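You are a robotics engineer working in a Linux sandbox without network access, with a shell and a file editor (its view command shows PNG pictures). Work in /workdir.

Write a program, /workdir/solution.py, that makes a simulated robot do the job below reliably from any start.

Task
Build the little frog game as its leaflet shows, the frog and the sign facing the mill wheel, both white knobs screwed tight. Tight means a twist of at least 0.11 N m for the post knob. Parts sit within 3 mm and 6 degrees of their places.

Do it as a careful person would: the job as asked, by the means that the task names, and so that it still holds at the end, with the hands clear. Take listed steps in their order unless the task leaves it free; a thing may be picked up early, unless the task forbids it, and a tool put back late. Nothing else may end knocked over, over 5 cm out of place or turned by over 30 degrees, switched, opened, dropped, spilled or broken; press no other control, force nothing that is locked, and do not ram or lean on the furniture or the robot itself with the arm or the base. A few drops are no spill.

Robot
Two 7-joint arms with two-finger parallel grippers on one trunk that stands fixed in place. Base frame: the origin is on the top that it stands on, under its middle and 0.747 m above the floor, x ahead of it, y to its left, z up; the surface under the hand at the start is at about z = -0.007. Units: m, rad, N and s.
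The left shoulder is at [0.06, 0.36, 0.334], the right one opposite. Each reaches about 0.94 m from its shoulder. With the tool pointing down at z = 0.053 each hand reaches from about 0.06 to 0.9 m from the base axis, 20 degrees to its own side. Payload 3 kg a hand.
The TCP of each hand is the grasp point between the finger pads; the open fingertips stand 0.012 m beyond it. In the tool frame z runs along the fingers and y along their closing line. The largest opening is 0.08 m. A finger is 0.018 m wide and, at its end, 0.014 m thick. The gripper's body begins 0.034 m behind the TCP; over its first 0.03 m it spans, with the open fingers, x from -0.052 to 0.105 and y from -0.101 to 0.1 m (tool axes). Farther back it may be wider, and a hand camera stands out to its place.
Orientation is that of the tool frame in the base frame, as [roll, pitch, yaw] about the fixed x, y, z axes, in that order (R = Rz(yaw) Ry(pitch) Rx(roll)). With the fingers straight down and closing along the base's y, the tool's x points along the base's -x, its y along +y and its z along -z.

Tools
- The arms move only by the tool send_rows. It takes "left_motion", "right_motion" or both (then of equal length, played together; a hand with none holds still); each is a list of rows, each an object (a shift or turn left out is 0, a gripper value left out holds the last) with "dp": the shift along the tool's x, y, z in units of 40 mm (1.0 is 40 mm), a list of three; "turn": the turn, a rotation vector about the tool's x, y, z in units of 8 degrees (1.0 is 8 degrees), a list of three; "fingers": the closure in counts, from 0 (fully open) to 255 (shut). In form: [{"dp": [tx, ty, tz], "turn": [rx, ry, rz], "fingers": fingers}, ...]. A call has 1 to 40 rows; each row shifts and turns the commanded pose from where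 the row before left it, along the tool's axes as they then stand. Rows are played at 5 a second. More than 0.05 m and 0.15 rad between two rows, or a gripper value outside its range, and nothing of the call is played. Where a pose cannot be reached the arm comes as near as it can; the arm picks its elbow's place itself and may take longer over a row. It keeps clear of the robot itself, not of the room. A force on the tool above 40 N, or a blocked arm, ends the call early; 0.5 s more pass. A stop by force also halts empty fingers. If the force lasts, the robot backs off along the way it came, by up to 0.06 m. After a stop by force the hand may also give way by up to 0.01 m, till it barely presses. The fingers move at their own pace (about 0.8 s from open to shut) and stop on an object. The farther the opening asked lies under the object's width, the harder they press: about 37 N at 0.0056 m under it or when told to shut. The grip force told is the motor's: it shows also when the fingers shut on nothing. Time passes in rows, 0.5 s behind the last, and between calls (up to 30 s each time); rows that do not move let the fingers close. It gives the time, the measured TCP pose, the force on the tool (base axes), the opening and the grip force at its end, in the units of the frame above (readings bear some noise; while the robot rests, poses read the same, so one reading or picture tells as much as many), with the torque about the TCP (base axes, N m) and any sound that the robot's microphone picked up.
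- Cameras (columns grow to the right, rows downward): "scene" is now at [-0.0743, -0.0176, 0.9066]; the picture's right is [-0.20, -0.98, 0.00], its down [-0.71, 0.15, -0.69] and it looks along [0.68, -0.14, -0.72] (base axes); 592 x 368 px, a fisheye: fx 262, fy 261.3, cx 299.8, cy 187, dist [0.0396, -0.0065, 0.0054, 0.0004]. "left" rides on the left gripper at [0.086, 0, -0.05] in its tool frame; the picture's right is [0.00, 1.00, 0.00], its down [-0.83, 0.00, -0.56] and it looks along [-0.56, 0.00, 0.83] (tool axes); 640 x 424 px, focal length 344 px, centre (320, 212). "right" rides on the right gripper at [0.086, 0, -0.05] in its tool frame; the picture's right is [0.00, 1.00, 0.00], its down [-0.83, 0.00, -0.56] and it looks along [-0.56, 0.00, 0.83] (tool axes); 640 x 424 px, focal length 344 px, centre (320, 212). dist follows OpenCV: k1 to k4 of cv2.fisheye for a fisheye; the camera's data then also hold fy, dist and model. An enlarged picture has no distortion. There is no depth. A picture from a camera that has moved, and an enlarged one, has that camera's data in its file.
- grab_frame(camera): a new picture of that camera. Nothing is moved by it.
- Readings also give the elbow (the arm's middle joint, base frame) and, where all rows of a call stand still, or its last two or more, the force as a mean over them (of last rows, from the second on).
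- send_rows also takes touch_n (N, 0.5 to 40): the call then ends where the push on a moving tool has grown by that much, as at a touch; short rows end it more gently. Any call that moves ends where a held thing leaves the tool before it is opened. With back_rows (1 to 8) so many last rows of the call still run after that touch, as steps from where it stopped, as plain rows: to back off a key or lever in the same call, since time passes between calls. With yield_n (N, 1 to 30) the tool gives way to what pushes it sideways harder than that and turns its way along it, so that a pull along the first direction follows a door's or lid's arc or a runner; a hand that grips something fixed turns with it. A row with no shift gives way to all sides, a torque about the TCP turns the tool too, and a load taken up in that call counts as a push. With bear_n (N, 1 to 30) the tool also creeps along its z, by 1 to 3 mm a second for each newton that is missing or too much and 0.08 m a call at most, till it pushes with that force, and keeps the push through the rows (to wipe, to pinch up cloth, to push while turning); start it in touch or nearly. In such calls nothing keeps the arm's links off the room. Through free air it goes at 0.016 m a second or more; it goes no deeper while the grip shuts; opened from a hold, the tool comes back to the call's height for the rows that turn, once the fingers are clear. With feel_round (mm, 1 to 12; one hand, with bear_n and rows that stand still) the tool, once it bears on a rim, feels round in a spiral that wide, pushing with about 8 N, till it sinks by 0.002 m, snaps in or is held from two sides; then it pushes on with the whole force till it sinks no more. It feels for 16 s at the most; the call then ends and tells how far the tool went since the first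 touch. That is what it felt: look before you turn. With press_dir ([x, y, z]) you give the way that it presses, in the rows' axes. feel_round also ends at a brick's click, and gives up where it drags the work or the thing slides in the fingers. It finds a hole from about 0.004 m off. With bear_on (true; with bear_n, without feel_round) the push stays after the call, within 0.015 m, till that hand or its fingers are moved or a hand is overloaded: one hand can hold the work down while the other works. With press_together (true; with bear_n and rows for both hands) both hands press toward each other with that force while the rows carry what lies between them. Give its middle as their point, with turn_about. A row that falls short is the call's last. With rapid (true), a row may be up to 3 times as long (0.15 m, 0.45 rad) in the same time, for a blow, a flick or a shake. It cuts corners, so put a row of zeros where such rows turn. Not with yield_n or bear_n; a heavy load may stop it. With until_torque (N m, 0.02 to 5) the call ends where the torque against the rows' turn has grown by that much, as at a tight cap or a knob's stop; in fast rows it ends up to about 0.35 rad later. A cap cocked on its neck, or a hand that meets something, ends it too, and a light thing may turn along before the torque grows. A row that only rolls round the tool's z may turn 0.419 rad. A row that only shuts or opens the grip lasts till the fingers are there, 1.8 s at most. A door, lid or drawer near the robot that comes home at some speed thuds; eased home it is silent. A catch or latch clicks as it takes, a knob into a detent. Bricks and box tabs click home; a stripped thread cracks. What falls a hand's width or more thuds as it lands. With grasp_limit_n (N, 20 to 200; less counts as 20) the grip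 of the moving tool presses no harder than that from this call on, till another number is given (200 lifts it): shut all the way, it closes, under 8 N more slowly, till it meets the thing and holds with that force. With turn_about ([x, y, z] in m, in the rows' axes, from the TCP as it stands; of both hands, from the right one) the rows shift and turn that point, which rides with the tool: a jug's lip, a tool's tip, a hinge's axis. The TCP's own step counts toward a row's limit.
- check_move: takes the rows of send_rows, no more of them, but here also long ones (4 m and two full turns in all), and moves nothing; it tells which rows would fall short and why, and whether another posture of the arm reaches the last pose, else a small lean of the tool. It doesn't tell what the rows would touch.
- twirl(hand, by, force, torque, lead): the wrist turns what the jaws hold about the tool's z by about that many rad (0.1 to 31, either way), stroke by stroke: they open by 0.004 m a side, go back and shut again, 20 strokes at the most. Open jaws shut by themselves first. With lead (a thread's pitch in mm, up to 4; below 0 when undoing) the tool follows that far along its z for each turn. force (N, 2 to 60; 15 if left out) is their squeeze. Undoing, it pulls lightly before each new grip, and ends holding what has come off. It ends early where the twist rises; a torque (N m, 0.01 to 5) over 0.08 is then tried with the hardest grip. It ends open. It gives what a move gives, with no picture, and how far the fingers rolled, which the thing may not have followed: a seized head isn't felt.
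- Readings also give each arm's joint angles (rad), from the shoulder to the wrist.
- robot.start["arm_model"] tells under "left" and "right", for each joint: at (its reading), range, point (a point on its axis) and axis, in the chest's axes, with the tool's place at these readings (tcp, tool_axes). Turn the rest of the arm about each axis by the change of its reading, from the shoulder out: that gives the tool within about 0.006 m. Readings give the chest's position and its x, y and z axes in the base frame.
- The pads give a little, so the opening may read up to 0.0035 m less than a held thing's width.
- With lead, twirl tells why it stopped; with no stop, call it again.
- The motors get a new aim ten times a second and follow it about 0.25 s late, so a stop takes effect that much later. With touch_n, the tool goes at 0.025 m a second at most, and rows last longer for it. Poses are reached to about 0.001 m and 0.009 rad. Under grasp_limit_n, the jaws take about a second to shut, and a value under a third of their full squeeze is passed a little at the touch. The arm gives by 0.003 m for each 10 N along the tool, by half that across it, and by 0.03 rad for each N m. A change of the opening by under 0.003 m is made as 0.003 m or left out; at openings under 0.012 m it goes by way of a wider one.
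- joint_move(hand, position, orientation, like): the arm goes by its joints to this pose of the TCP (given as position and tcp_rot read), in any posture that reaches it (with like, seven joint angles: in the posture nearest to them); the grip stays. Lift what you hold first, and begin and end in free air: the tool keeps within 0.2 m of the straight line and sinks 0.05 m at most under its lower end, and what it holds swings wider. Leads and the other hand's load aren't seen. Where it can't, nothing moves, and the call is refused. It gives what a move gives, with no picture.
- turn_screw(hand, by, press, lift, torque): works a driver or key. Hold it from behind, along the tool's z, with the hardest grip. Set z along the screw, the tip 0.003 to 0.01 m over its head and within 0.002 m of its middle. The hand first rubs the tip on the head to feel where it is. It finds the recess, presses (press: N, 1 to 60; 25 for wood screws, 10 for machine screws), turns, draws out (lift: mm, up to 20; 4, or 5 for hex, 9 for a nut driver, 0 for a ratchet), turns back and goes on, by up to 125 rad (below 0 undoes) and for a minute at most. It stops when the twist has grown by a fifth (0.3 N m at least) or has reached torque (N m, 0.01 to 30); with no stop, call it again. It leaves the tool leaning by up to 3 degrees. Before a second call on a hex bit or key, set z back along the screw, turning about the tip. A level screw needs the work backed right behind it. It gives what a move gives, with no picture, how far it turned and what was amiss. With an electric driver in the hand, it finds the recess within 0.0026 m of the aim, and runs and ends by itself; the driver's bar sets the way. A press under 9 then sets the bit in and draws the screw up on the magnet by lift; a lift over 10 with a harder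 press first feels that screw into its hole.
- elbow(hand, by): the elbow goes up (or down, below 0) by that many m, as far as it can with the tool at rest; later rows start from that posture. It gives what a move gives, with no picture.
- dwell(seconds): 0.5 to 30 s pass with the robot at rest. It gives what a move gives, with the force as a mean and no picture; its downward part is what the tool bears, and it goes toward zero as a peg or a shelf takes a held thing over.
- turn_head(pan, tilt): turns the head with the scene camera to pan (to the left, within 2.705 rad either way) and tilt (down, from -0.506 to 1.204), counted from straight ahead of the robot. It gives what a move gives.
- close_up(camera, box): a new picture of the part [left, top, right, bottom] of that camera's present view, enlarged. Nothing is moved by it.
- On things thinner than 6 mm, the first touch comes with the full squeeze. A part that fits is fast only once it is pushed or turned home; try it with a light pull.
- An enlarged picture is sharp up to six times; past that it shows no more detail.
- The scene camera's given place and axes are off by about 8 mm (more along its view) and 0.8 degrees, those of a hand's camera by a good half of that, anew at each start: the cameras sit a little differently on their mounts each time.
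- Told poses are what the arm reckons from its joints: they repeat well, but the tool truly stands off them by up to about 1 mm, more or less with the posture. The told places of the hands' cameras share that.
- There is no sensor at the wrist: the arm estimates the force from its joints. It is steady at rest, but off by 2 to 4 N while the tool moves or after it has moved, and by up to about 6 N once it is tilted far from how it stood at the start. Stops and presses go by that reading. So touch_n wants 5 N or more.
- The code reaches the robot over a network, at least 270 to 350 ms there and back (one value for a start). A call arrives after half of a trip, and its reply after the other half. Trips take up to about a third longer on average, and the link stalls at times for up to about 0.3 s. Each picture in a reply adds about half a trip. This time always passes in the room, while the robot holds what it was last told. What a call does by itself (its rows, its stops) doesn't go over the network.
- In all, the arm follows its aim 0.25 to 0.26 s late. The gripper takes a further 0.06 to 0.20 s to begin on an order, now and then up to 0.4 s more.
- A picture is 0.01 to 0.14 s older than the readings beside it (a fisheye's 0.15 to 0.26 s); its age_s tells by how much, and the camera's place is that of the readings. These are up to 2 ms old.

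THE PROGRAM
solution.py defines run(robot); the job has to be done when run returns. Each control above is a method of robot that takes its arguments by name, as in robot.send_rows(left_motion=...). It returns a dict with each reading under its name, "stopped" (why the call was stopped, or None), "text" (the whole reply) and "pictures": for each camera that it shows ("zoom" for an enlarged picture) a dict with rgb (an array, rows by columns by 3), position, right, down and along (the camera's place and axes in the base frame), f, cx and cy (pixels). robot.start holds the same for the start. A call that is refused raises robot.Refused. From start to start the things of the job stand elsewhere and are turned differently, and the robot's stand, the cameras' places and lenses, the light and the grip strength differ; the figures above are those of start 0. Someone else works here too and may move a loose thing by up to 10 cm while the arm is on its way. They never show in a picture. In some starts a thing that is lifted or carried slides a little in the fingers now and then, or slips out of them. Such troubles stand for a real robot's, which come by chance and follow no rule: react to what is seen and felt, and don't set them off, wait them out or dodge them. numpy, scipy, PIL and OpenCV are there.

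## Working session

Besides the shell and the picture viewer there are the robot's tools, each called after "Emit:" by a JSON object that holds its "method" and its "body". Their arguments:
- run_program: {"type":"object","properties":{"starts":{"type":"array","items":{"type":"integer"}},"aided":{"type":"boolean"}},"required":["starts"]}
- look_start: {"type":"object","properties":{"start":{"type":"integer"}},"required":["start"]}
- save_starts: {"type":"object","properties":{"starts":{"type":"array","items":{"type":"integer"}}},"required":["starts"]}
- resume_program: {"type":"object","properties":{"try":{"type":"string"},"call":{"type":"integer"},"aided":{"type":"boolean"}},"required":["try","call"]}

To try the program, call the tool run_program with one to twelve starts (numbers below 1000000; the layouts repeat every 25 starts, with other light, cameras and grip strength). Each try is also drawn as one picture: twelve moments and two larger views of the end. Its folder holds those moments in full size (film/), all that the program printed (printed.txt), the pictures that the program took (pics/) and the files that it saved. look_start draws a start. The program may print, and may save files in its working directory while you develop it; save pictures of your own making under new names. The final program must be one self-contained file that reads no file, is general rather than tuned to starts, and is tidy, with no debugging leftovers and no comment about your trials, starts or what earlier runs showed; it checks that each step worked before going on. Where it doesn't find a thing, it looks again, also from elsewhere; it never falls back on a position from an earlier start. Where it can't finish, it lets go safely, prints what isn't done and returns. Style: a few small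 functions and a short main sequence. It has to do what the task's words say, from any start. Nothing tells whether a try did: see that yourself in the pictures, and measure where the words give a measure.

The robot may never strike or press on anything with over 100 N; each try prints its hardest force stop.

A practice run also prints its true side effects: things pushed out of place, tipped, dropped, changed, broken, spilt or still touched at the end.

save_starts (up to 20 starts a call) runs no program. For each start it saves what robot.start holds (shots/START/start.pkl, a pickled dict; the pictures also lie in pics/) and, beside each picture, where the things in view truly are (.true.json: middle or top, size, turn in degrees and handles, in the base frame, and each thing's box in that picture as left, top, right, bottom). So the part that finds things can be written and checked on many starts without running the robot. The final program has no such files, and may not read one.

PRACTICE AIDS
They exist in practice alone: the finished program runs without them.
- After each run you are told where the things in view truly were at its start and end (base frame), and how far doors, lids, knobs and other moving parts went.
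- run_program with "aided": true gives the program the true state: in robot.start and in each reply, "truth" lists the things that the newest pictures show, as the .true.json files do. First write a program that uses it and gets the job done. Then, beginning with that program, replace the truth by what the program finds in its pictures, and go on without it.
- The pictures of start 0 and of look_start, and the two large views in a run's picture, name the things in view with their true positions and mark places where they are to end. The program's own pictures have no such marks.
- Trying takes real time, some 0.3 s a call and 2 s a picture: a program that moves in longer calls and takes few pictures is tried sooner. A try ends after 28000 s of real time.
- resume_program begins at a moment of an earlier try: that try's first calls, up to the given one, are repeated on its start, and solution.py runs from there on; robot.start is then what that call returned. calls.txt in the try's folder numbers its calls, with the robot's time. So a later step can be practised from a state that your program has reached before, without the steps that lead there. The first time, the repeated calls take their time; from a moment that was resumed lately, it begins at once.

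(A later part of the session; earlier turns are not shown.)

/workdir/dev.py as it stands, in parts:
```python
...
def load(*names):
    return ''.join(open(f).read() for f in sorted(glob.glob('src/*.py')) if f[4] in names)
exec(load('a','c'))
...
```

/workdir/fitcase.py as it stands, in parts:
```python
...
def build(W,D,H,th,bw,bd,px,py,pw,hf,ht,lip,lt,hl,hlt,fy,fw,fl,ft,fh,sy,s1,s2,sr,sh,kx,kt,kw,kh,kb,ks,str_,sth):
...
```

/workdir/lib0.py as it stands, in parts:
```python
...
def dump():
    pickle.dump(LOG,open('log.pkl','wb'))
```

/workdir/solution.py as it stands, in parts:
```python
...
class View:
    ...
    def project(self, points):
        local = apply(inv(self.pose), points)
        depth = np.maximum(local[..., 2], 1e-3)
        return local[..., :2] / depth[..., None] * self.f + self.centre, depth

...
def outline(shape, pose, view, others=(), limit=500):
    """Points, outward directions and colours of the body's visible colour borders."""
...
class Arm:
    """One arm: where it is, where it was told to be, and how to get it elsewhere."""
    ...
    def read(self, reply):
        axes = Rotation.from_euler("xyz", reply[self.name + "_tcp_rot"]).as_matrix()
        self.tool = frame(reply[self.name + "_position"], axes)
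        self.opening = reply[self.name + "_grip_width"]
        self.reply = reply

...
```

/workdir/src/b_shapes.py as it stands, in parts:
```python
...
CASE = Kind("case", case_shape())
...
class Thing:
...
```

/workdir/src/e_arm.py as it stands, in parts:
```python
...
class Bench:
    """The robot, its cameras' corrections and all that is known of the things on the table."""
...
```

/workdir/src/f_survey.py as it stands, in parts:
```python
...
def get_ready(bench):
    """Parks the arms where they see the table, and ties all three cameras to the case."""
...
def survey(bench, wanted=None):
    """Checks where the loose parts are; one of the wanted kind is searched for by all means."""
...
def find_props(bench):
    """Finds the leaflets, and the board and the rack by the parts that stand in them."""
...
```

View /workdir/v/a.png

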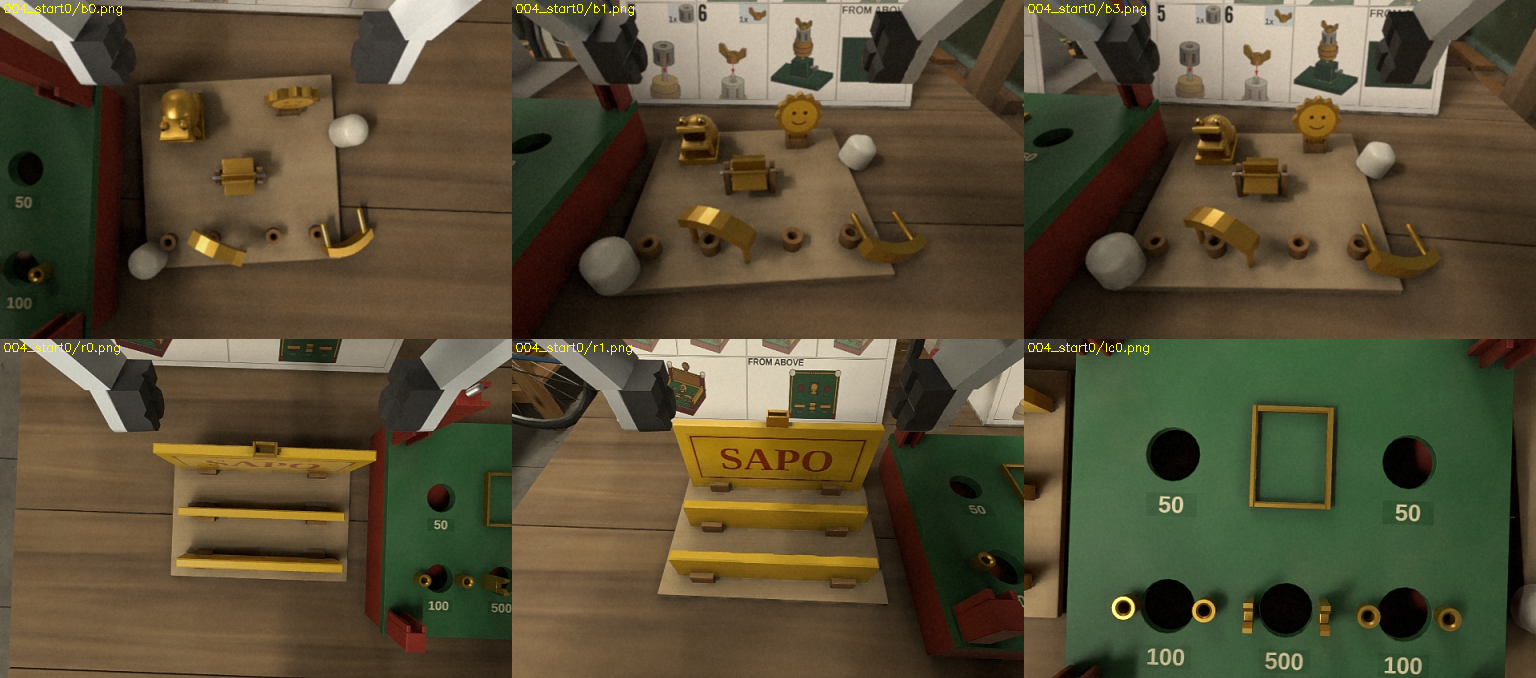

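```bash
cd /workdir && head -12 runs/006_start3/calls.txt | cut -c1-200; ls runs/006_start3/pics | head -12; cat runs/006_start3/pics/000_left.json; python - <<'E'
import pickle
s=pickle.load(open('shots/0/start.pkl','rb'))
print(s.keys()); print(str(s['arm_model'])[:900]); print({k:v for k,v in s['pictures']['scene'].items() if k!='rgb'})
E
cat > harness.py <<'E'


# ================================================================ DEV HARNESS (never in the final file)
import pickle, time, traceback, base64
np.set_printoptions(precision=2, suppress=True, linewidth=170)
LOG, TRUTH = [], {}


def show(T):
    if T is None: return 'None'
    return f"{np.round(T[:3,3]*1000,1)} {np.round(Rotation.from_matrix(T[:3,:3]).as_euler('xyz',degrees=True),1)}"


def _strip(r):
    r = dict(r)
    if 'pictures' in r:
        r['pictures'] = {k: {a: b for a, b in p.items() if a != 'rgb'} for k, p in r['pictures'].items()}
    return r


class Recorder:
    def __init__(self, robot, n0=0):
        self._r, self.start, self.Refused, self.n, self.t = robot, robot.start, robot.Refused, n0, 0
        LOG.append((n0, 'start', {}, _strip(robot.start)))

    def __getattr__(self, name):
        def call(**kw):
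            self.n += 1
            try:
                r = getattr(self._r, name)(**kw)
            except self.Refused as e:
                note('REFUSED', name, e); LOG.append((self.n, name, kw, str(e))); raise
            LOG.append((self.n, name, kw, _strip(r)))
            self.t = r.get('time_s', self.t)
            if r.get('truth'): TRUTH['now'] = r['truth']
            extra = [l for l in r['text'].splitlines() if 'sound' in l.lower() or 'heard' in l.lower()]
            if r.get('stopped') or extra: note('   stop:', name, r.get('stopped'), *extra)
            return r
        return call


REC = None
def note(*a):
    print(f"[{REC.n:4d} {REC.t:5.0f}s cpu{time.process_time():4.0f}]", *a)


def overlay(view, items, others=()):
    im = np.clip(view.rgb[:, :, ::-1] * 1.2, 0, 255).astype(np.uint8).copy()
    for sh, T in items:
        P, o, c = outline(sh, T, view, [x for x in others if x[1] is not T], limit=1500)
        for u in view.project(P)[0]:
            cv2.circle(im, (int(u[0] * 16), int(u[1] * 16)), 12, (255, 255, 0), -1, cv2.LINE_AA, 4)
    return im


def snapshot(bench):
    kinds = lambda ts: [(t.kind.name, t.pose, t.fitted) for t in ts]
    return dict(n=REC.n, mounts=dict(bench.mounts), eyes=bench.eyes,
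                lenses={k: {**v, 'rgb': v['rgb'].shape} for k, v in bench.lenses.items()},
                case=bench.case.pose, parts=kinds(bench.parts), props=kinds(bench.props),
                arms={n: {k: v for k, v in vars(a).items() if k not in ('robot', 'reply', 'load', 'grip')} for n, a in bench.arms.items()})


def restore(robot, s):
    kinds = {k.name: k for k in globals().values() if isinstance(k, Kind)}
    b = Bench.__new__(Bench)
    b.robot, b.mounts, b.eyes = robot, s['mounts'], s['eyes']
    b.lenses = {k: {**v, 'rgb': np.zeros(v['rgb'], np.uint8)} for k, v in s['lenses'].items()}
    b.case = Thing(CASE, s['case'])
    b.parts, b.props = ([Thing(kinds[n], p, f) for n, p, f in s[key]] for key in ('parts', 'props'))
    b.arms = {}
    for n, d in s['arms'].items():
        a = b.arms[n] = Arm.__new__(Arm); vars(a).update(d); a.robot, a.load, a.grip = robot, None, None
    return b


def wrap(name, before=None, after=None):
    if name not in globals(): return
    f = globals()[name]
    def g(*a, **k):
        if before: before(*a, **k)
        r = f(*a, **k)
        if after: after(r, *a, **k)
        return r
    globals()[name] = g


SNAPS = []
STATE = None
#STATE#
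real_run = globals().get('run')
#HOOKS#


def run(robot):
    global REC
    REC = Recorder(robot, STATE['n'] if STATE else 0)
    try:
        dev_run(REC)
    except Exception:
        print(traceback.format_exc())
    pickle.dump(dict(log=LOG, snaps=SNAPS), open('log.pkl', 'wb'))
E
cat > build.py <<'E'
"""build.py final | build.py hooks.py [run snapindex]"""
import sys, glob, pickle, base64
src=''.join(open(f).read() for f in sorted(glob.glob('src/*.py')))
if sys.argv[1]!='final':
    h=open('harness.py').read().replace('#HOOKS#',''.join(open(f).read() for f in sys.argv[1].split(',')))
    if len(sys.argv)>2:
        s=pickle.load(open(f'runs/{sys.argv[2]}/log.pkl','rb'))['snaps'][int(sys.argv[3])]
        print('resume at call',s['n'])
        h=h.replace('#STATE#',f"STATE = pickle.loads(base64.b64decode({base64.b64encode(pickle.dumps(s))!r}))")
    src+=h
open('solution.py','w').write(src)
compile(src,'solution.py','exec')
print(len(src.splitlines()),'lines')
E
cat > hk_survey.py <<'E'
wrap('search', after=lambda r, b, part, downs, point, views: note('  search', part.kind.name, len(downs), np.round(point, 2), show(r[0]), round(r[1], 2)))
def dev_run(robot):
    bench = Bench(robot)
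    get_ready(bench)
    note('case', show(bench.case.pose), {k: show(v) for k, v in bench.mounts.items()})
    SNAPS.append(snapshot(bench))
    survey(bench)
    SNAPS.append(snapshot(bench))
    find_props(bench)
    for t in bench.parts + bench.props: note(t.kind.name, show(t.pose), None if t.pose is None else t.middle * 1000)
    SNAPS.append(snapshot(bench))
E
python build.py hk_survey.py
```

```text
1 1.4 s turn_head
2 6.3 s send_rows
3 10.3 s send_rows
4 10.7 s close_up
5 11.2 s close_up
6 11.8 s close_up
7 12.4 s grab_frame
8 12.9 s close_up
9 17.6 s send_rows
10 17.9 s close_up
11 21.4 s send_rows
12 21.9 s close_up
000_left.json
000_left.png
000_right.json
000_right.png
000_scene.json
000_scene.png
005_zoom.json
005_zoom.png
006_zoom.json
006_zoom.png
007_zoom.json
007_zoom.png
{"position": [0.471, 0.0586, 0.3722], "right": [0.0001, 1.0, -0.0009], "down": [0.8269, 0.0004, 0.5624], "along": [0.5624, -0.0009, -0.8269], "f": 344.3, "cx": 320.0, "cy": 212.0, "age_s": 0.043}dict_keys(['stopped', 'text', 'time_s', 'left_position', 'left_tcp_rot', 'left_ft_force', 'left_ft_torque', 'left_grip_width', 'left_gripper_force', 'left_joint angles', 'left_elbow', 'right_position', 'right_tcp_rot', 'right_ft_force', 'right_ft_torque', 'right_grip_width', 'right_gripper_force', 'right_joint angles', 'right_elbow', 'chest position', 'chest axes', 'head pan, tilt', 'pictures', 'arm_model'])
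{'left': {'at': [0.16336, 0.07487, 0.11362, 2.00172, -0.00942, 1.06552, 0.28082], 'range': [[-2.86234, 2.86234], [-1.72788, 1.72788], [-2.86234, 2.86234], [0.10472, 3.03687], [-2.86234, 2.86234], [-0.57596, 3.12414], [-3.64774, 2.07694]], 'point': [[0.06, 0.36, 0.0], [0.06, 0.36, 0.0], [0.0833, 0.3562, 0.3152], [0.1624, 0.3336, 0.309], [0.5238, 0.23, 0.1953], [0.5238, 0.23, 0.1953], [0.6084, 0.2055, 0.0883]], 'axis': [[0.0, 0.0, -1.0], [0.1626, 0.9867, 0.0], [-0.0738, 0.0122, -0.9972], [0.2732, 0.9619, -0.0085], [-0.8406, 0.243, 0.4841], [0.2776, 0.9607, -0.0002], [0.0001, 0.0002, 1.0]], 'slides': [False, False, False, False, False, False, False], 'tcp': [0.6083, 0.2055, -0.0117], 'tool_axes': [[-1.0, 0.0004, 0.0001], [0.0004, 1.0, -0.0002], [-0.0001, -0.0002, -1.0]]}, 'right': {'at': [0.0295, -0.03595, -0.0007, 2.21028, -0.00017, 0.96726, 0.02862], 'range': [[-2.86234, 2.86234], [-1.727
{'position': array([-0.0743, -0.0176,  0.9066]), 'right': array([-0.2005, -0.9797,  0.    ]), 'down': array([-0.7089,  0.1451, -0.6903]), 'along': array([ 0.6763, -0.1384, -0.7235]), 'f': 262.0, 'cx': 299.8, 'cy': 187.0, 'fy': 261.3, 'dist': array([ 0.0396, -0.0065,  0.0054,  0.0004]), 'model': 'fisheye', 'age_s': 0.186}
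965 lines
```

Emit:
{"method": "run_program", "body": {"starts": [0,1,2,3,4,5,6,7,8,9,10,11]}}

```text
start 0: the program ran to its end; ended at 116 s after 36 calls; force stops 0; side effects: none; picture: runs/007_start0/film.png
truly, at the start (base frame, m): frog game case middle [0.376, 0.093, 0.078], turned -92.0 degrees; sign panel middle [0.456, 0.361, 0.057], turned -92.0 degrees; side panel middle [0.336, 0.365, 0.022], turned -92.0 degrees; side panel middle [0.396, 0.363, 0.022], turned -92.0 degrees; brass frog middle [0.461, -0.109, 0.028], turned -87.0 degrees; brass bridge middle [0.332, -0.147, 0.022], turned -114.0 degrees; brass bridge middle [0.341, -0.279, 0.009], turned 108.0 degrees; mill wheel middle [0.401, -0.167, 0.024], turned -87.0 degrees; brass sun middle [0.474, -0.219, 0.035], turned -87.0 degrees; post knob middle [0.314, -0.073, 0.018], turned 88.0 degrees; post knob middle [0.449, -0.284, 0.013], turned 179.0 degrees; pump piston leaflet middle [0.679, -0.188, 0.125], turned -92.0 degrees; frog game leaflet middle [0.685, 0.401, 0.125], turned -92.0 degrees; figure board middle [0.406, -0.167, 0.012], turned -87.0 degrees; panel rack middle [0.396, 0.363, 0.004], turned -92.0 degrees
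truly, at the end (base frame, m): frog game case middle [0.376, 0.093, 0.078], turned -92.0 degrees; sign panel middle [0.456, 0.361, 0.057], turned -92.0 degrees; side panel middle [0.336, 0.365, 0.022], turned -92.0 degrees; side panel middle [0.396, 0.363, 0.022], turned -92.0 degrees; brass frog middle [0.461, -0.109, 0.028], turned -87.0 degrees; brass bridge middle [0.332, -0.147, 0.022], turned -114.0 degrees; brass bridge middle [0.341, -0.279, 0.009], turned 108.0 degrees; mill wheel middle [0.401, -0.167, 0.024], turned -87.0 degrees; brass sun middle [0.474, -0.219, 0.035], turned -87.0 degrees; post knob middle [0.314, -0.073, 0.018], turned 88.0 degrees; post knob middle [0.449, -0.284, 0.013], turned 179.0 degrees
  29    60s cpu  31]   search sun 1 [0.42 0.36 0.02] [398.3 294.1 -15.5] [-6.9 -3.7 90.6] 0.91
[  29    60s cpu  34]   search sun 1 [ 0.42 -0.18  0.02] [ 475.5 -219.     1.2] [-0.5  0.5 92.6] 0.79
[  29    60s cpu  36]   search mill wheel 1 [0.42 0.36 0.02] [464.1 368.9  16.2] [-22.8  10.5 177.5] 0.55
[  29    60s cpu  39]   search mill wheel 1 [ 0.42 -0.18  0.02] [ 401.4 -167.2   23.8] [-14.5   0.3  93.1] 0.71
[  29    60s cpu  47]   search mill wheel 4 [0.42 0.36 0.02] [465.7 381.9   9.5] [  0.3   9.6 177.6] 0.56
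[  29    60s cpu  51]   search mill wheel 4 [ 0.42 -0.18  0.02] [ 401.4 -167.2   23.8] [-14.6   0.2  93.3] 0.71
[  31    60s cpu  54]   search mill wheel 5 [0.38 0.09 0.02] [423.9  67.7  79.6] [11.2 57.   8.2] 0.35
[  31    60s cpu  58]   search bridge 2 [0.42 0.36 0.02] [393.5 298.9  -4.1] [ 0.9 -5.5 92.2] 0.6
[  31    60s cpu  61]   search bridge 2 [ 0.42 -0.18  0.02] [ 332.6 -146.8    1.9] [   0.    -0.2 -113.5] 0.88
[  31    60s cpu  65]   search bridge 2 [0.42 0.36 0.02] [393.5 298.9  -4.1] [ 0.9 -5.5 92.2] 0.6
[  31    60s cpu  67]   search bridge 2 [ 0.42 -0.18  0.02] [ 332.6 -146.8    1.9] [   0.    -0.2 -113.5] 0.88
[  36    60s cpu  68] sign [456.2 360.7   1.7] [-0.3  0.  87.8] [455.88 360.73  56.74]
[  36    60s cpu  68] side panel [396.4 363.1   2.3] [  1.5  -0.  -92.2] [395.89 363.09  22.34]
[  36    60s cpu  68] side panel [396.4 363.1   2.3] [  1.5  -0.  -92.2] [395.89 363.09  22.34]
[  36    60s cpu  68] knob [ 448.9 -277.9   -1.3] [-17.1 -14.1 145.6] [ 449.36 -283.91   13.49]
[  36    60s cpu  68] knob [ 448.9 -277.9   -1.3] [-17.1 -14.1 145.6] [ 449.36 -283.91   13.49]
[  36    60s cpu  68] frog [ 464.1 -108.9    2.9] [  0.4  -0.1 -86.7] [ 462.78 -108.95   28.75]
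[  36    60s cpu  68] sun [398.3 294.1 -15.5] [-6.9 -3.7 90.6] [394.35 291.97  17.09]
[  36    60s cpu  68] mill wheel [ 401.4 -167.2   23.8] [-14.6   0.2  93.3] [ 401.41 -167.23   23.83]
[  36    60s cpu  68] bridge [ 332.6 -146.8    1.9] [   0.    -0.2 -113.5] [ 332.66 -146.76   22.29]
[  36    60s cpu  68] bridge [ 332.6 -146.8    1.9] [   0.    -0.2 -113.5] [ 332.66 -146.76   22.29]
[  36    60s cpu  68] leaflet [ 585.2 -184.8   -6.7] [ -0.   -0.  -92.1] [ 656.91 -187.48  125.05]
[  36    60s cpu  68] leaflet [591.5 403.8  -6.7] [ -0.    0.  -92.3] [663.17 401.   125.05]
[  36    60s cpu  68] figure board [ 396.5 -167.3   -6.7] [ 0.   0.  92.6] [ 396.51 -167.26   12.31]
[  36    60s cpu  68] panel rack [454.4 362.2  -6.7] [ -0.    0.  -90.8] [454.41 362.16   4.81]

start 1: the program ran to its end; ended at 114 s after 36 calls; force stops 0; side effects: none; picture: runs/007_start1/film.png
truly, at the start (base frame, m): frog game case middle [0.317, -0.026, 0.084], turned -86.0 degrees; sign panel middle [0.428, 0.245, 0.062], turned -89.0 degrees; side panel middle [0.308, 0.243, 0.027], turned -89.0 degrees; side panel middle [0.397, 0.247, 0.027], turned -89.0 degrees; brass frog middle [0.441, -0.259, 0.034], turned -87.0 degrees; brass bridge middle [0.323, -0.234, 0.028], turned -43.0 degrees; brass bridge middle [0.318, -0.375, 0.028], turned -87.0 degrees; mill wheel middle [0.38, -0.317, 0.029], turned -87.0 degrees; brass sun middle [0.453, -0.368, 0.04], turned -87.0 degrees; post knob middle [0.298, -0.319, 0.023], turned -174.0 degrees; post knob middle [0.4, -0.387, 0.023], turned 77.0 degrees; figure board middle [0.386, -0.317, 0.017], turned -87.0 degrees; pump piston leaflet middle [0.678, -0.292, 0.131], turned -89.0 degrees
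truly, at the end (base frame, m): frog game case middle [0.317, -0.026, 0.084], turned -86.0 degrees; sign panel middle [0.428, 0.245, 0.062], turned -89.0 degrees; side panel middle [0.308, 0.243, 0.027], turned -89.0 degrees; side panel middle [0.397, 0.247, 0.027], turned -89.0 degrees; brass frog middle [0.441, -0.259, 0.034], turned -87.0 degrees; brass bridge middle [0.323, -0.234, 0.028], turned -43.0 degrees; brass bridge middle [0.318, -0.375, 0.028], turned -87.0 degrees; mill wheel middle [0.38, -0.317, 0.029], turned -87.0 degrees; brass sun middle [0.453, -0.368, 0.04], turned -87.0 degrees; post knob middle [0.298, -0.319, 0.023], turned -174.0 degrees; post knob middle [0.4, -0.387, 0.023], turned 77.0 degrees
0.36 -0.29  0.03] [ 444.  -257.7    6.6] [  0.1  -0.2 -87.2] 0.89
[  29    59s cpu  27]   search sun 1 [0.36 0.25 0.03] [430.7 324.5  10.8] [-0.3  8.  97.9] 0.7
[  29    59s cpu  29]   search sun 1 [ 0.36 -0.29  0.03] [ 454.7 -367.6    6.1] [-0.2  0.4 92.9] 0.81
[  29    59s cpu  32]   search mill wheel 1 [0.36 0.25 0.03] [394.4 169.7  32.8] [-15.9   0.3 -89.6] 0.38
[  29    59s cpu  34]   search mill wheel 1 [ 0.36 -0.29  0.03] [ 384.2 -317.7   23.5] [-15.3   0.9  93.2] 0.55
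[  29    59s cpu  41]   search mill wheel 4 [0.36 0.25 0.03] [387.2 173.4  23. ] [-47.6   7.4  89.4] 0.51
[  29    59s cpu  45]   search mill wheel 4 [ 0.36 -0.29  0.03] [ 390.4 -321.8   12.2] [-38.6  17.2  89.3] 0.57
[  31    59s cpu  47]   search mill wheel 5 [ 0.32 -0.02  0.03] [302.2 155.8  25.2] [-48.3  53.4  51.6] 0.34
[  31    59s cpu  52]   search bridge 2 [0.36 0.25 0.03] [427.6 324.3   5.7] [ -0.1   2.8 -82.1] 0.57
[  31    59s cpu  55]   search bridge 2 [ 0.36 -0.29  0.03] [ 323.3 -233.8    6.2] [  0.2  -0.1 137.5] 0.94
[  31    59s cpu  59]   search bridge 2 [0.36 0.25 0.03] [427.6 324.3   5.7] [ -0.1   2.8 -82.1] 0.57
[  31    59s cpu  61]   search bridge 2 [ 0.36 -0.29  0.03] [ 323.3 -233.8    6.2] [  0.2  -0.1 137.5] 0.94
[  36    59s cpu  62] sign [427.4 245.1   7.7] [-0.4  0.1 90.6] [427.02 245.15  62.67]
[  36    59s cpu  62] side panel [395.8 247.9   7.6] [-0.4  0.6 90.3] [395.68 248.1   27.62]
[  36    59s cpu  62] side panel [396.  247.8   7.7] [-1.1  0.5 90.4] [395.59 248.01  27.69]
[  36    59s cpu  62] knob [ 298.6 -318.8    5.9] [-2.2 -0.2 12.9] [ 298.44 -318.17   21.85]
[  36    59s cpu  62] knob [ 298.6 -318.8    5.9] [-2.2 -0.2 12.9] [ 298.44 -318.17   21.85]
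[  36    59s cpu  62] frog [ 444.  -257.7    6.6] [  0.1  -0.2 -87.2] [ 442.71 -257.65   32.44]
[  36    59s cpu  62] sun [ 454.7 -367.6    6.1] [-0.2  0.4 92.9] [ 454.57 -367.37   39.  ]
[  36    59s cpu  62] mill wheel None None
[  36    59s cpu  62] bridge [ 323.3 -233.8    6.2] [  0.2  -0.1 137.5] [ 323.35 -233.74   26.62]
[  36    59s cpu  62] bridge [ 323.3 -233.8    6.2] [  0.2  -0.1 137.5] [ 323.36 -233.76   26.64]
[  36    59s cpu  62] leaflet [ 585.  -291.8   -2.2] [ -0.  -0. -89.] [ 656.78 -290.59  129.53]
[  36    59s cpu  62] leaflet [518.  278.7  -2.2] [ -0.    0.  -92.4] [589.68 275.69 129.53]
[  36    59s cpu  62] figure board [ 522.3 -418.4   -2.2] [ 0.  -0.  90.9] [ 522.3  -418.36   16.79]
[  36    59s cpu  62] panel rack [451.7 247.5  -2.2] [ -0.   -0.  -89.4] [451.66 247.5    9.29]

start 2: the program ran to its end; ended at 97 s after 34 calls; force stops 0; side effects: none; picture: runs/007_start2/film.png
truly, at the start (base frame, m): frog game case middle [0.316, 0.041, 0.084], turned -90.0 degrees; sign panel middle [0.394, 0.314, 0.063], turned -90.0 degrees; side panel middle [0.274, 0.313, 0.028], turned -90.0 degrees; side panel middle [0.367, 0.291, 0.028], turned 88.0 degrees; brass frog middle [0.381, -0.174, 0.034], turned -88.0 degrees; brass bridge middle [0.25, -0.218, 0.028], turned 142.0 degrees; brass bridge middle [0.26, -0.324, 0.024], turned 95.0 degrees; mill wheel middle [0.32, -0.231, 0.03], turned -88.0 degrees; brass sun middle [0.392, -0.284, 0.041], turned -88.0 degrees; post knob middle [0.318, -0.153, 0.024], turned -88.0 degrees; post knob middle [0.213, -0.277, 0.019], turned -92.0 degrees; pump piston leaflet middle [0.595, -0.243, 0.131], turned -93.0 degrees; frog game leaflet middle [0.595, 0.277, 0.131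], turned -94.0 degrees; figure board middle [0.325, -0.231, 0.018], turned -88.0 degrees
truly, at the end (base frame, m): frog game case middle [0.316, 0.041, 0.084], turned -90.0 degrees; sign panel middle [0.394, 0.314, 0.063], turned -90.0 degrees; side panel middle [0.274, 0.313, 0.028], turned -90.0 degrees; side panel middle [0.367, 0.291, 0.028], turned 88.0 degrees; brass frog middle [0.381, -0.174, 0.034], turned -88.0 degrees; brass bridge middle [0.25, -0.218, 0.028], turned 142.0 degrees; brass bridge middle [0.26, -0.324, 0.024], turned 95.0 degrees; mill wheel middle [0.32, -0.231, 0.03], turned -88.0 degrees; brass sun middle [0.392, -0.284, 0.041], turned -88.0 degrees; post knob middle [0.318, -0.153, 0.024], turned -88.0 degrees; post knob middle [0.213, -0.277, 0.019], turned -92.0 degrees
61
[  29    58s cpu  30]   search frog 1 [ 0.36 -0.23  0.03] [ 383.5 -174.3    8.4] [  0.9  -0.2 -88. ] 0.88
[  29    58s cpu  33]   search sun 1 [0.36 0.31 0.03] [366.4 222.5   0.6] [-2.8  0.3 90. ] 0.91
[  29    58s cpu  35]   search sun 1 [ 0.36 -0.23  0.03] [ 394.  -285.1    7.4] [-2.1  1.7 90.5] 0.91
[  29    58s cpu  38]   search mill wheel 1 [0.36 0.31 0.03] [384.9 371.8  10.8] [-5.7  1.1 87.3] 0.48
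[  29    58s cpu  40]   search mill wheel 1 [ 0.36 -0.23  0.03] [ 319.9 -231.2   29.4] [-14.9  -0.4  92.2] 0.75
[  29    58s cpu  47]   search mill wheel 4 [0.36 0.31 0.03] [384.8 371.8  10.4] [  4.   -0.9 -92.9] 0.49
[  29    58s cpu  51]   search mill wheel 4 [ 0.36 -0.23  0.03] [ 319.9 -231.2   29.4] [-14.8  -0.4  92.2] 0.75
[  29    58s cpu  55]   search bridge 2 [0.36 0.31 0.03] [397.2 325.4 -11.2] [ -0.3   8.8 -89. ] 0.67
[  29    58s cpu  57]   search bridge 2 [ 0.36 -0.23  0.03] [ 249.9 -217.1    7.4] [ -0.2  -0.2 142.1] 0.92
[  29    58s cpu  61]   search bridge 2 [0.36 0.31 0.03] [397.2 325.4 -11.2] [ -0.3   8.8 -89. ] 0.67
[  29    58s cpu  63]   search bridge 2 [ 0.36 -0.23  0.03] [ 249.9 -217.2    7.4] [ -0.1  -0.2 142.1] 0.92
[  34    58s cpu  64] sign [395.8 313.9   6.5] [  0.3  -0.1 -89.6] [395.48 314.02  61.51]
[  34    58s cpu  64] side panel [367.5 290.6   6.7] [  0.6  -0.4 -92.6] [367.28 290.74  26.67]
[  34    58s cpu  64] side panel [367.5 290.6   6.7] [  0.6  -0.4 -92.6] [367.28 290.74  26.67]
[  34    58s cpu  64] knob [ 219.8 -277.3    4.2] [-22.2  -4.   78.7] [ 213.66 -277.16   18.97]
[  34    58s cpu  64] knob [ 219.8 -277.3    4.2] [-22.1  -4.   78.7] [ 213.67 -277.17   18.97]
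[  34    58s cpu  64] frog [ 383.5 -174.3    8.4] [  0.9  -0.2 -88. ] [ 381.96 -174.25   34.25]
[  34    58s cpu  64] sun [366.4 222.5   0.6] [-2.8  0.3 90. ] [364.78 222.69  33.51]
[  34    58s cpu  64] mill wheel [ 319.9 -231.2   29.4] [-14.8  -0.4  92.2] [ 319.89 -231.2    29.4 ]
[  34    58s cpu  64] bridge [ 249.9 -217.1    7.4] [ -0.2  -0.2 142.1] [ 249.9  -217.21   27.76]
[  34    58s cpu  64] bridge [ 249.9 -217.2    7.4] [ -0.1  -0.2 142.1] [ 249.91 -217.25   27.82]
[  34    58s cpu  64] leaflet [ 501.8 -238.1   -2.1] [ -0.   -0.  -93.3] [ 573.47 -242.27  129.6 ]
[  34    58s cpu  64] leaflet [501.3 282.1  -2.1] [ -0.    0.  -93.7] [572.92 277.52 129.6 ]
[  34    58s cpu  64] figure board [ 316.8 -230.5   -2.1] [-0.   0.  91.9] [ 316.76 -230.47   16.86]
[  34    58s cpu  64] panel rack [309.2 292.9  -2.1] [-0.   0.  89.4] [309.23 292.91   9.36]

start 3: the program ran to its end; ended at 112 s after 36 calls; force stops 0; side effects: none; picture: runs/007_start3/film.png
truly, at the start (base frame, m): frog game case middle [0.268, 0.02, 0.078], turned -167.0 degrees; sign panel middle [0.373, 0.296, 0.056], turned -84.0 degrees; side panel middle [0.254, 0.283, 0.021], turned -84.0 degrees; side panel middle [0.313, 0.289, 0.021], turned -84.0 degrees; brass frog middle [0.48, -0.188, 0.025], turned -14.0 degrees; brass bridge middle [0.338, -0.148, 0.008], turned 94.0 degrees; brass bridge middle [0.282, -0.363, 0.013], turned -179.0 degrees; mill wheel middle [0.367, -0.238, 0.023], turned -84.0 degrees; brass sun middle [0.444, -0.285, 0.034], turned -84.0 degrees; post knob middle [0.369, -0.179, 0.017], turned 0.0 degrees; post knob middle [0.402, -0.337, 0.017], turned 174.0 degrees; frog game leaflet middle [0.549, 0.248, 0.125], turned -90.0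 degrees; pump piston leaflet middle [0.676, -0.213, 0.125], turned -84.0 degrees; figure board middle [0.373, -0.237, 0.011], turned -84.0 degrees
truly, at the end (base frame, m): frog game case middle [0.268, 0.02, 0.078], turned -167.0 degrees; sign panel middle [0.373, 0.296, 0.056], turned -84.0 degrees; side panel middle [0.254, 0.283, 0.021], turned -84.0 degrees; side panel middle [0.313, 0.289, 0.021], turned -84.0 degrees; brass frog middle [0.48, -0.188, 0.025], turned -14.0 degrees; brass bridge middle [0.338, -0.148, 0.008], turned 94.0 degrees; brass bridge middle [0.282, -0.363, 0.013], turned -179.0 degrees; mill wheel middle [0.367, -0.238, 0.023], turned -84.0 degrees; brass sun middle [0.444, -0.285, 0.034], turned -84.0 degrees; post knob middle [0.369, -0.179, 0.017], turned 0.0 degrees; post knob middle [0.402, -0.337, 0.017], turned 174.0 degrees
0.8] [ -5.3  15.1 -14.6] 0.81
[  29    59s cpu  31]   search sun 1 [0.31 0.29 0.02] [364.  381.4  -5.8] [ 5.4  4.  96.9] 0.69
[  29    59s cpu  33]   search sun 1 [ 0.31 -0.25  0.02] [ 443.9 -284.4    1.4] [  0.5  -0.2 -83.5] 0.77
[  29    59s cpu  36]   search mill wheel 1 [0.31 0.29 0.02] [242.  360.3  10.1] [-14.    3.   96.8] 0.5
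[  29    59s cpu  38]   search mill wheel 1 [ 0.31 -0.25  0.02] [ 367.3 -237.7   23.7] [-15.4  -0.6  97.5] 0.58
[  29    59s cpu  46]   search mill wheel 4 [0.31 0.29 0.02] [264.5 204.9   6. ] [-11.7   0.8 -83.3] 0.46
[  29    59s cpu  50]   search mill wheel 4 [ 0.31 -0.25  0.02] [ 367.  -238.    24.6] [-15.    2.7  96.2] 0.57
[  31    59s cpu  52]   search mill wheel 5 [0.27 0.02 0.02] [259.3 201.   22. ] [-20.5   4.5 -81.8] 0.42
[  31    59s cpu  56]   search bridge 2 [0.31 0.29 0.02] [261.  212.8  -5.7] [ -0.5  -4.2 -85.4] 0.59
[  31    59s cpu  58]   search bridge 2 [ 0.31 -0.25  0.02] [ 282.4 -362.7   -7.3] [  -0.1   -0.3 -178.9] 0.91
[  31    59s cpu  61]   search bridge 2 [0.31 0.29 0.02] [261.  212.8  -5.7] [ -0.5  -4.2 -85.4] 0.59
[  31    59s cpu  62]   search bridge 2 [ 0.31 -0.25  0.02] [ 282.4 -362.7   -7.3] [  -0.1   -0.4 -178.9] 0.92
[  36    59s cpu  63] sign [372.6 295.6   0.9] [  0.   -0.3 -83.7] [372.58 295.85  55.9 ]
[  36    59s cpu  63] side panel [253.5 282.3   0.5] [ 0.1  0.5 96.4] [253.55 282.46  20.48]
[  36    59s cpu  63] side panel [253.5 282.3   0.5] [ 0.1  0.5 96.4] [253.55 282.46  20.48]
[  36    59s cpu  63] knob [ 402.2 -336.7    1.4] [   0.7   -0.8 -114.6] [ 402.16 -336.46   17.42]
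[  36    59s cpu  63] knob [ 402.2 -336.7    1.4] [   0.7   -0.8 -114.6] [ 402.16 -336.46   17.42]
[  36    59s cpu  63] frog [ 473.6 -186.1    0.8] [ -5.3  15.1 -14.6] [ 480.45 -186.61   25.82]
[  36    59s cpu  63] sun [ 443.9 -284.4    1.4] [  0.5  -0.2 -83.5] [ 443.58 -284.32   34.35]
[  36    59s cpu  63] mill wheel None None
[  36    59s cpu  63] bridge [ 282.4 -362.7   -7.3] [  -0.1   -0.3 -178.9] [ 282.56 -362.76   13.08]
[  36    59s cpu  63] bridge [ 282.4 -362.7   -7.3] [  -0.1   -0.4 -178.9] [ 282.56 -362.75   13.06]
[  36    59s cpu  63] leaflet [ 582.9 -223.    -8.1] [ -0.   -0.  -83.3] [ 654.13 -214.69  123.67]
[  36    59s cpu  63] leaflet [454.2 246.7  -8.1] [ -0.    0.  -89.5] [525.91 247.25 123.66]
[  36    59s cpu  63] figure board [ 372.1 -236.1   -8.1] [ -0.   -0.  -83.4] [ 372.11 -236.06   10.92]
[  36    59s cpu  63] panel rack [313.6 288.9  -8.1] [  0.   -0.  -83.6] [313.6  288.94   3.42]

start 4: the program ran to its end; ended at 111 s after 36 calls; force stops 0; side effects: none; picture: runs/007_start4/film.png
truly, at the start (base frame, m): frog game case middle [0.361, 0.077, 0.082], turned -82.0 degrees; sign panel middle [0.381, 0.351, 0.061], turned -83.0 degrees; side panel middle [0.261, 0.337, 0.026], turned -83.0 degrees; side panel middle [0.321, 0.344, 0.026], turned -83.0 degrees; brass frog middle [0.474, -0.098, 0.03], turned 64.0 degrees; brass bridge middle [0.299, -0.197, 0.026], turned -66.0 degrees; brass bridge middle [0.315, -0.271, 0.026], turned 98.0 degrees; mill wheel middle [0.38, -0.199, 0.028], turned -75.0 degrees; brass sun middle [0.462, -0.233, 0.039], turned -75.0 degrees; post knob middle [0.36, -0.124, 0.022], turned -75.0 degrees; post knob middle [0.411, -0.292, 0.022], turned 139.0 degrees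; pump piston leaflet middle [0.684, -0.158, 0.129], turned -83.0 degrees; figure board middle [0.385, -0.197, 0.016], turned -75.0 degrees; frog game leaflet middle [0.581, 0.387, 0.129], turned -87.0 degrees
truly, at the end (base frame, m): frog game case middle [0.361, 0.077, 0.082], turned -82.0 degrees; sign panel middle [0.381, 0.351, 0.061], turned -83.0 degrees; side panel middle [0.261, 0.337, 0.026], turned -83.0 degrees; side panel middle [0.321, 0.344, 0.026], turned -83.0 degrees; brass frog middle [0.474, -0.098, 0.03], turned 64.0 degrees; brass bridge middle [0.299, -0.197, 0.026], turned -66.0 degrees; brass bridge middle [0.315, -0.271, 0.026], turned 98.0 degrees; mill wheel middle [0.38, -0.199, 0.028], turned -75.0 degrees; brass sun middle [0.462, -0.233, 0.039], turned -75.0 degrees; post knob middle [0.36, -0.124, 0.022], turned -75.0 degrees; post knob middle [0.411, -0.292, 0.022], turned 139.0 degrees
rog 1 [ 0.4  -0.19  0.03] [466.2 -98.5   5.6] [12.2  9.6 64.5] 0.8
[  29    58s cpu  34]   search sun 1 [0.4  0.35 0.03] [367.4 449.1   7. ] [ 0.4 -1.  85.3] 0.73
[  29    58s cpu  36]   search sun 1 [ 0.4  -0.19  0.03] [ 464.1 -234.2    5.8] [ -0.9   1.1 104.6] 0.8
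[  29    58s cpu  39]   search mill wheel 1 [0.4  0.35 0.03] [269.9 257.2  13.1] [-23.8   2.3  97.7] 0.53
[  29    58s cpu  42]   search mill wheel 1 [ 0.4  -0.19  0.03] [ 391.  -204.1    8.7] [-16.5   2.8 105.3] 0.55
[  29    58s cpu  49]   search mill wheel 4 [0.4  0.35 0.03] [273.5 261.1  11. ] [-12.   -2.3 -82.8] 0.5
[  29    58s cpu  53]   search mill wheel 4 [ 0.4  -0.19  0.03] [ 381.8 -200.4   26.6] [-43.7  44.1  78.6] 0.52
[  31    58s cpu  55]   search mill wheel 5 [0.36 0.08 0.03] [478.8 -93.2   5.7] [-43.2  12.  -26.8] 0.48
[  31    58s cpu  58]   search bridge 2 [0.4  0.35 0.03] [269.4 268.5  -1.3] [ 0.7  1.4 95. ] 0.55
[  31    58s cpu  60]   search bridge 2 [ 0.4  -0.19  0.03] [ 315.5 -271.     6.2] [ 0.2 -0.3 98. ] 0.96
[  31    58s cpu  63]   search bridge 2 [0.4  0.35 0.03] [269.4 268.5  -1.3] [ 0.7  1.4 95. ] 0.55
[  31    58s cpu  66]   search bridge 2 [ 0.4  -0.19  0.03] [ 315.5 -271.     6.2] [ -0.2   0.3 -82.1] 0.97
[  36    58s cpu  66] sign [381.1 350.4   4.4] [ -0.   -0.3 -83.6] [381.04 350.72  59.42]
[  36    58s cpu  66] side panel [261.8 337.1   4.1] [ 0.1  0.3 96.6] [261.78 337.23  24.15]
[  36    58s cpu  66] side panel [261.8 337.1   4.1] [ -0.1  -0.3 -83.4] [261.79 337.23  24.12]
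[  36    58s cpu  66] knob [ 411.7 -292.7    5.9] [  0.7   0.3 167.8] [ 411.63 -292.53   21.89]
[  36    58s cpu  66] knob [ 411.7 -292.7    5.9] [  0.7   0.3 167.8] [ 411.63 -292.53   21.89]
[  36    58s cpu  66] frog [466.2 -98.5   5.6] [12.2  9.6 64.5] [474.03 -97.54  30.26]
[  36    58s cpu  66] sun [ 464.1 -234.2    5.8] [ -0.9   1.1 104.6] [ 463.41 -233.7    38.73]
[  36    58s cpu  66] mill wheel None None
[  36    58s cpu  66] bridge [ 315.5 -271.     6.2] [ 0.2 -0.3 98. ] [ 315.55 -271.05   26.6 ]
[  36    58s cpu  66] bridge [ 315.5 -271.     6.2] [ -0.2   0.3 -82.1] [ 315.57 -271.08   26.56]
[  36    58s cpu  66] leaflet [ 592.5 -168.5   -3.3] [ -0.   -0.  -83.3] [ 663.71 -160.08  128.42]
[  36    58s cpu  66] leaflet [487.1 380.9  -3.3] [ -0.    0.  -86.5] [558.71 385.3  128.42]
[  36    58s cpu  66] figure board [ 539.8 -270.7   -3.3] [ -0.   -0.  104.1] [ 539.84 -270.7    15.68]
[  36    58s cpu  66] panel rack [323.5 341.7  -3.3] [  0.   -0.  -83.5] [323.45 341.67   8.18]

start 5: the program ran to its end; ended at 114 s after 36 calls; force stops 0; side effects: none; picture: runs/007_start5/film.png
truly, at the start (base frame, m): frog game case middle [0.313, 0.101, 0.077], turned -170.0 degrees; sign panel middle [0.401, 0.375, 0.056], turned -83.0 degrees; side panel middle [0.282, 0.36, 0.021], turned -83.0 degrees; side panel middle [0.341, 0.368, 0.021], turned -83.0 degrees; brass frog middle [0.471, -0.097, 0.027], turned -129.0 degrees; brass bridge middle [0.316, -0.083, 0.021], turned 106.0 degrees; brass bridge middle [0.28, -0.191, 0.017], turned -24.0 degrees; mill wheel middle [0.378, -0.161, 0.023], turned -85.0 degrees; brass sun middle [0.453, -0.21, 0.034], turned -85.0 degrees; post knob middle [0.371, -0.084, 0.017], turned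 -85.0 degrees; post knob middle [0.386, -0.239, 0.017], turned -85.0 degrees; frog game leaflet middle [0.56, 0.329, 0.125], turned -87.0 degrees; figure board middle [0.383, -0.161, 0.011], turned -85.0 degrees; panel rack middle [0.341, 0.368, 0.003], turned -83.0 degrees; pump piston leaflet middle [0.686, -0.142, 0.125], turned -85.0 degrees
truly, at the end (base frame, m): frog game case middle [0.313, 0.101, 0.077], turned -170.0 degrees; sign panel middle [0.401, 0.375, 0.056], turned -83.0 degrees; side panel middle [0.282, 0.36, 0.021], turned -83.0 degrees; side panel middle [0.341, 0.368, 0.021], turned -83.0 degrees; brass frog middle [0.471, -0.097, 0.027], turned -129.0 degrees; brass bridge middle [0.316, -0.083, 0.021], turned 106.0 degrees; brass bridge middle [0.28, -0.191, 0.017], turned -24.0 degrees; mill wheel middle [0.378, -0.161, 0.023], turned -85.0 degrees; brass sun middle [0.453, -0.21, 0.034], turned -85.0 degrees; post knob middle [0.371, -0.084, 0.017], turned -85.0 degrees; post knob middle [0.386, -0.239, 0.017], turned -85.0 degrees
472.8 -97.1   2.3] [  -0.3    0.6 -128.3] 0.81
[  29    60s cpu  31]   search sun 1 [0.35 0.37 0.02] [387.7 418.2  10. ] [ 4.2  3.2 97.3] 0.74
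[  29    60s cpu  34]   search sun 1 [ 0.35 -0.17  0.02] [ 453.5 -208.9    1.4] [  0.4  -0.1 -84.5] 0.83
[  29    60s cpu  37]   search mill wheel 1 [0.35 0.37 0.02] [342.  413.9   5.7] [-13.6  -0.9 -82.9] 0.51
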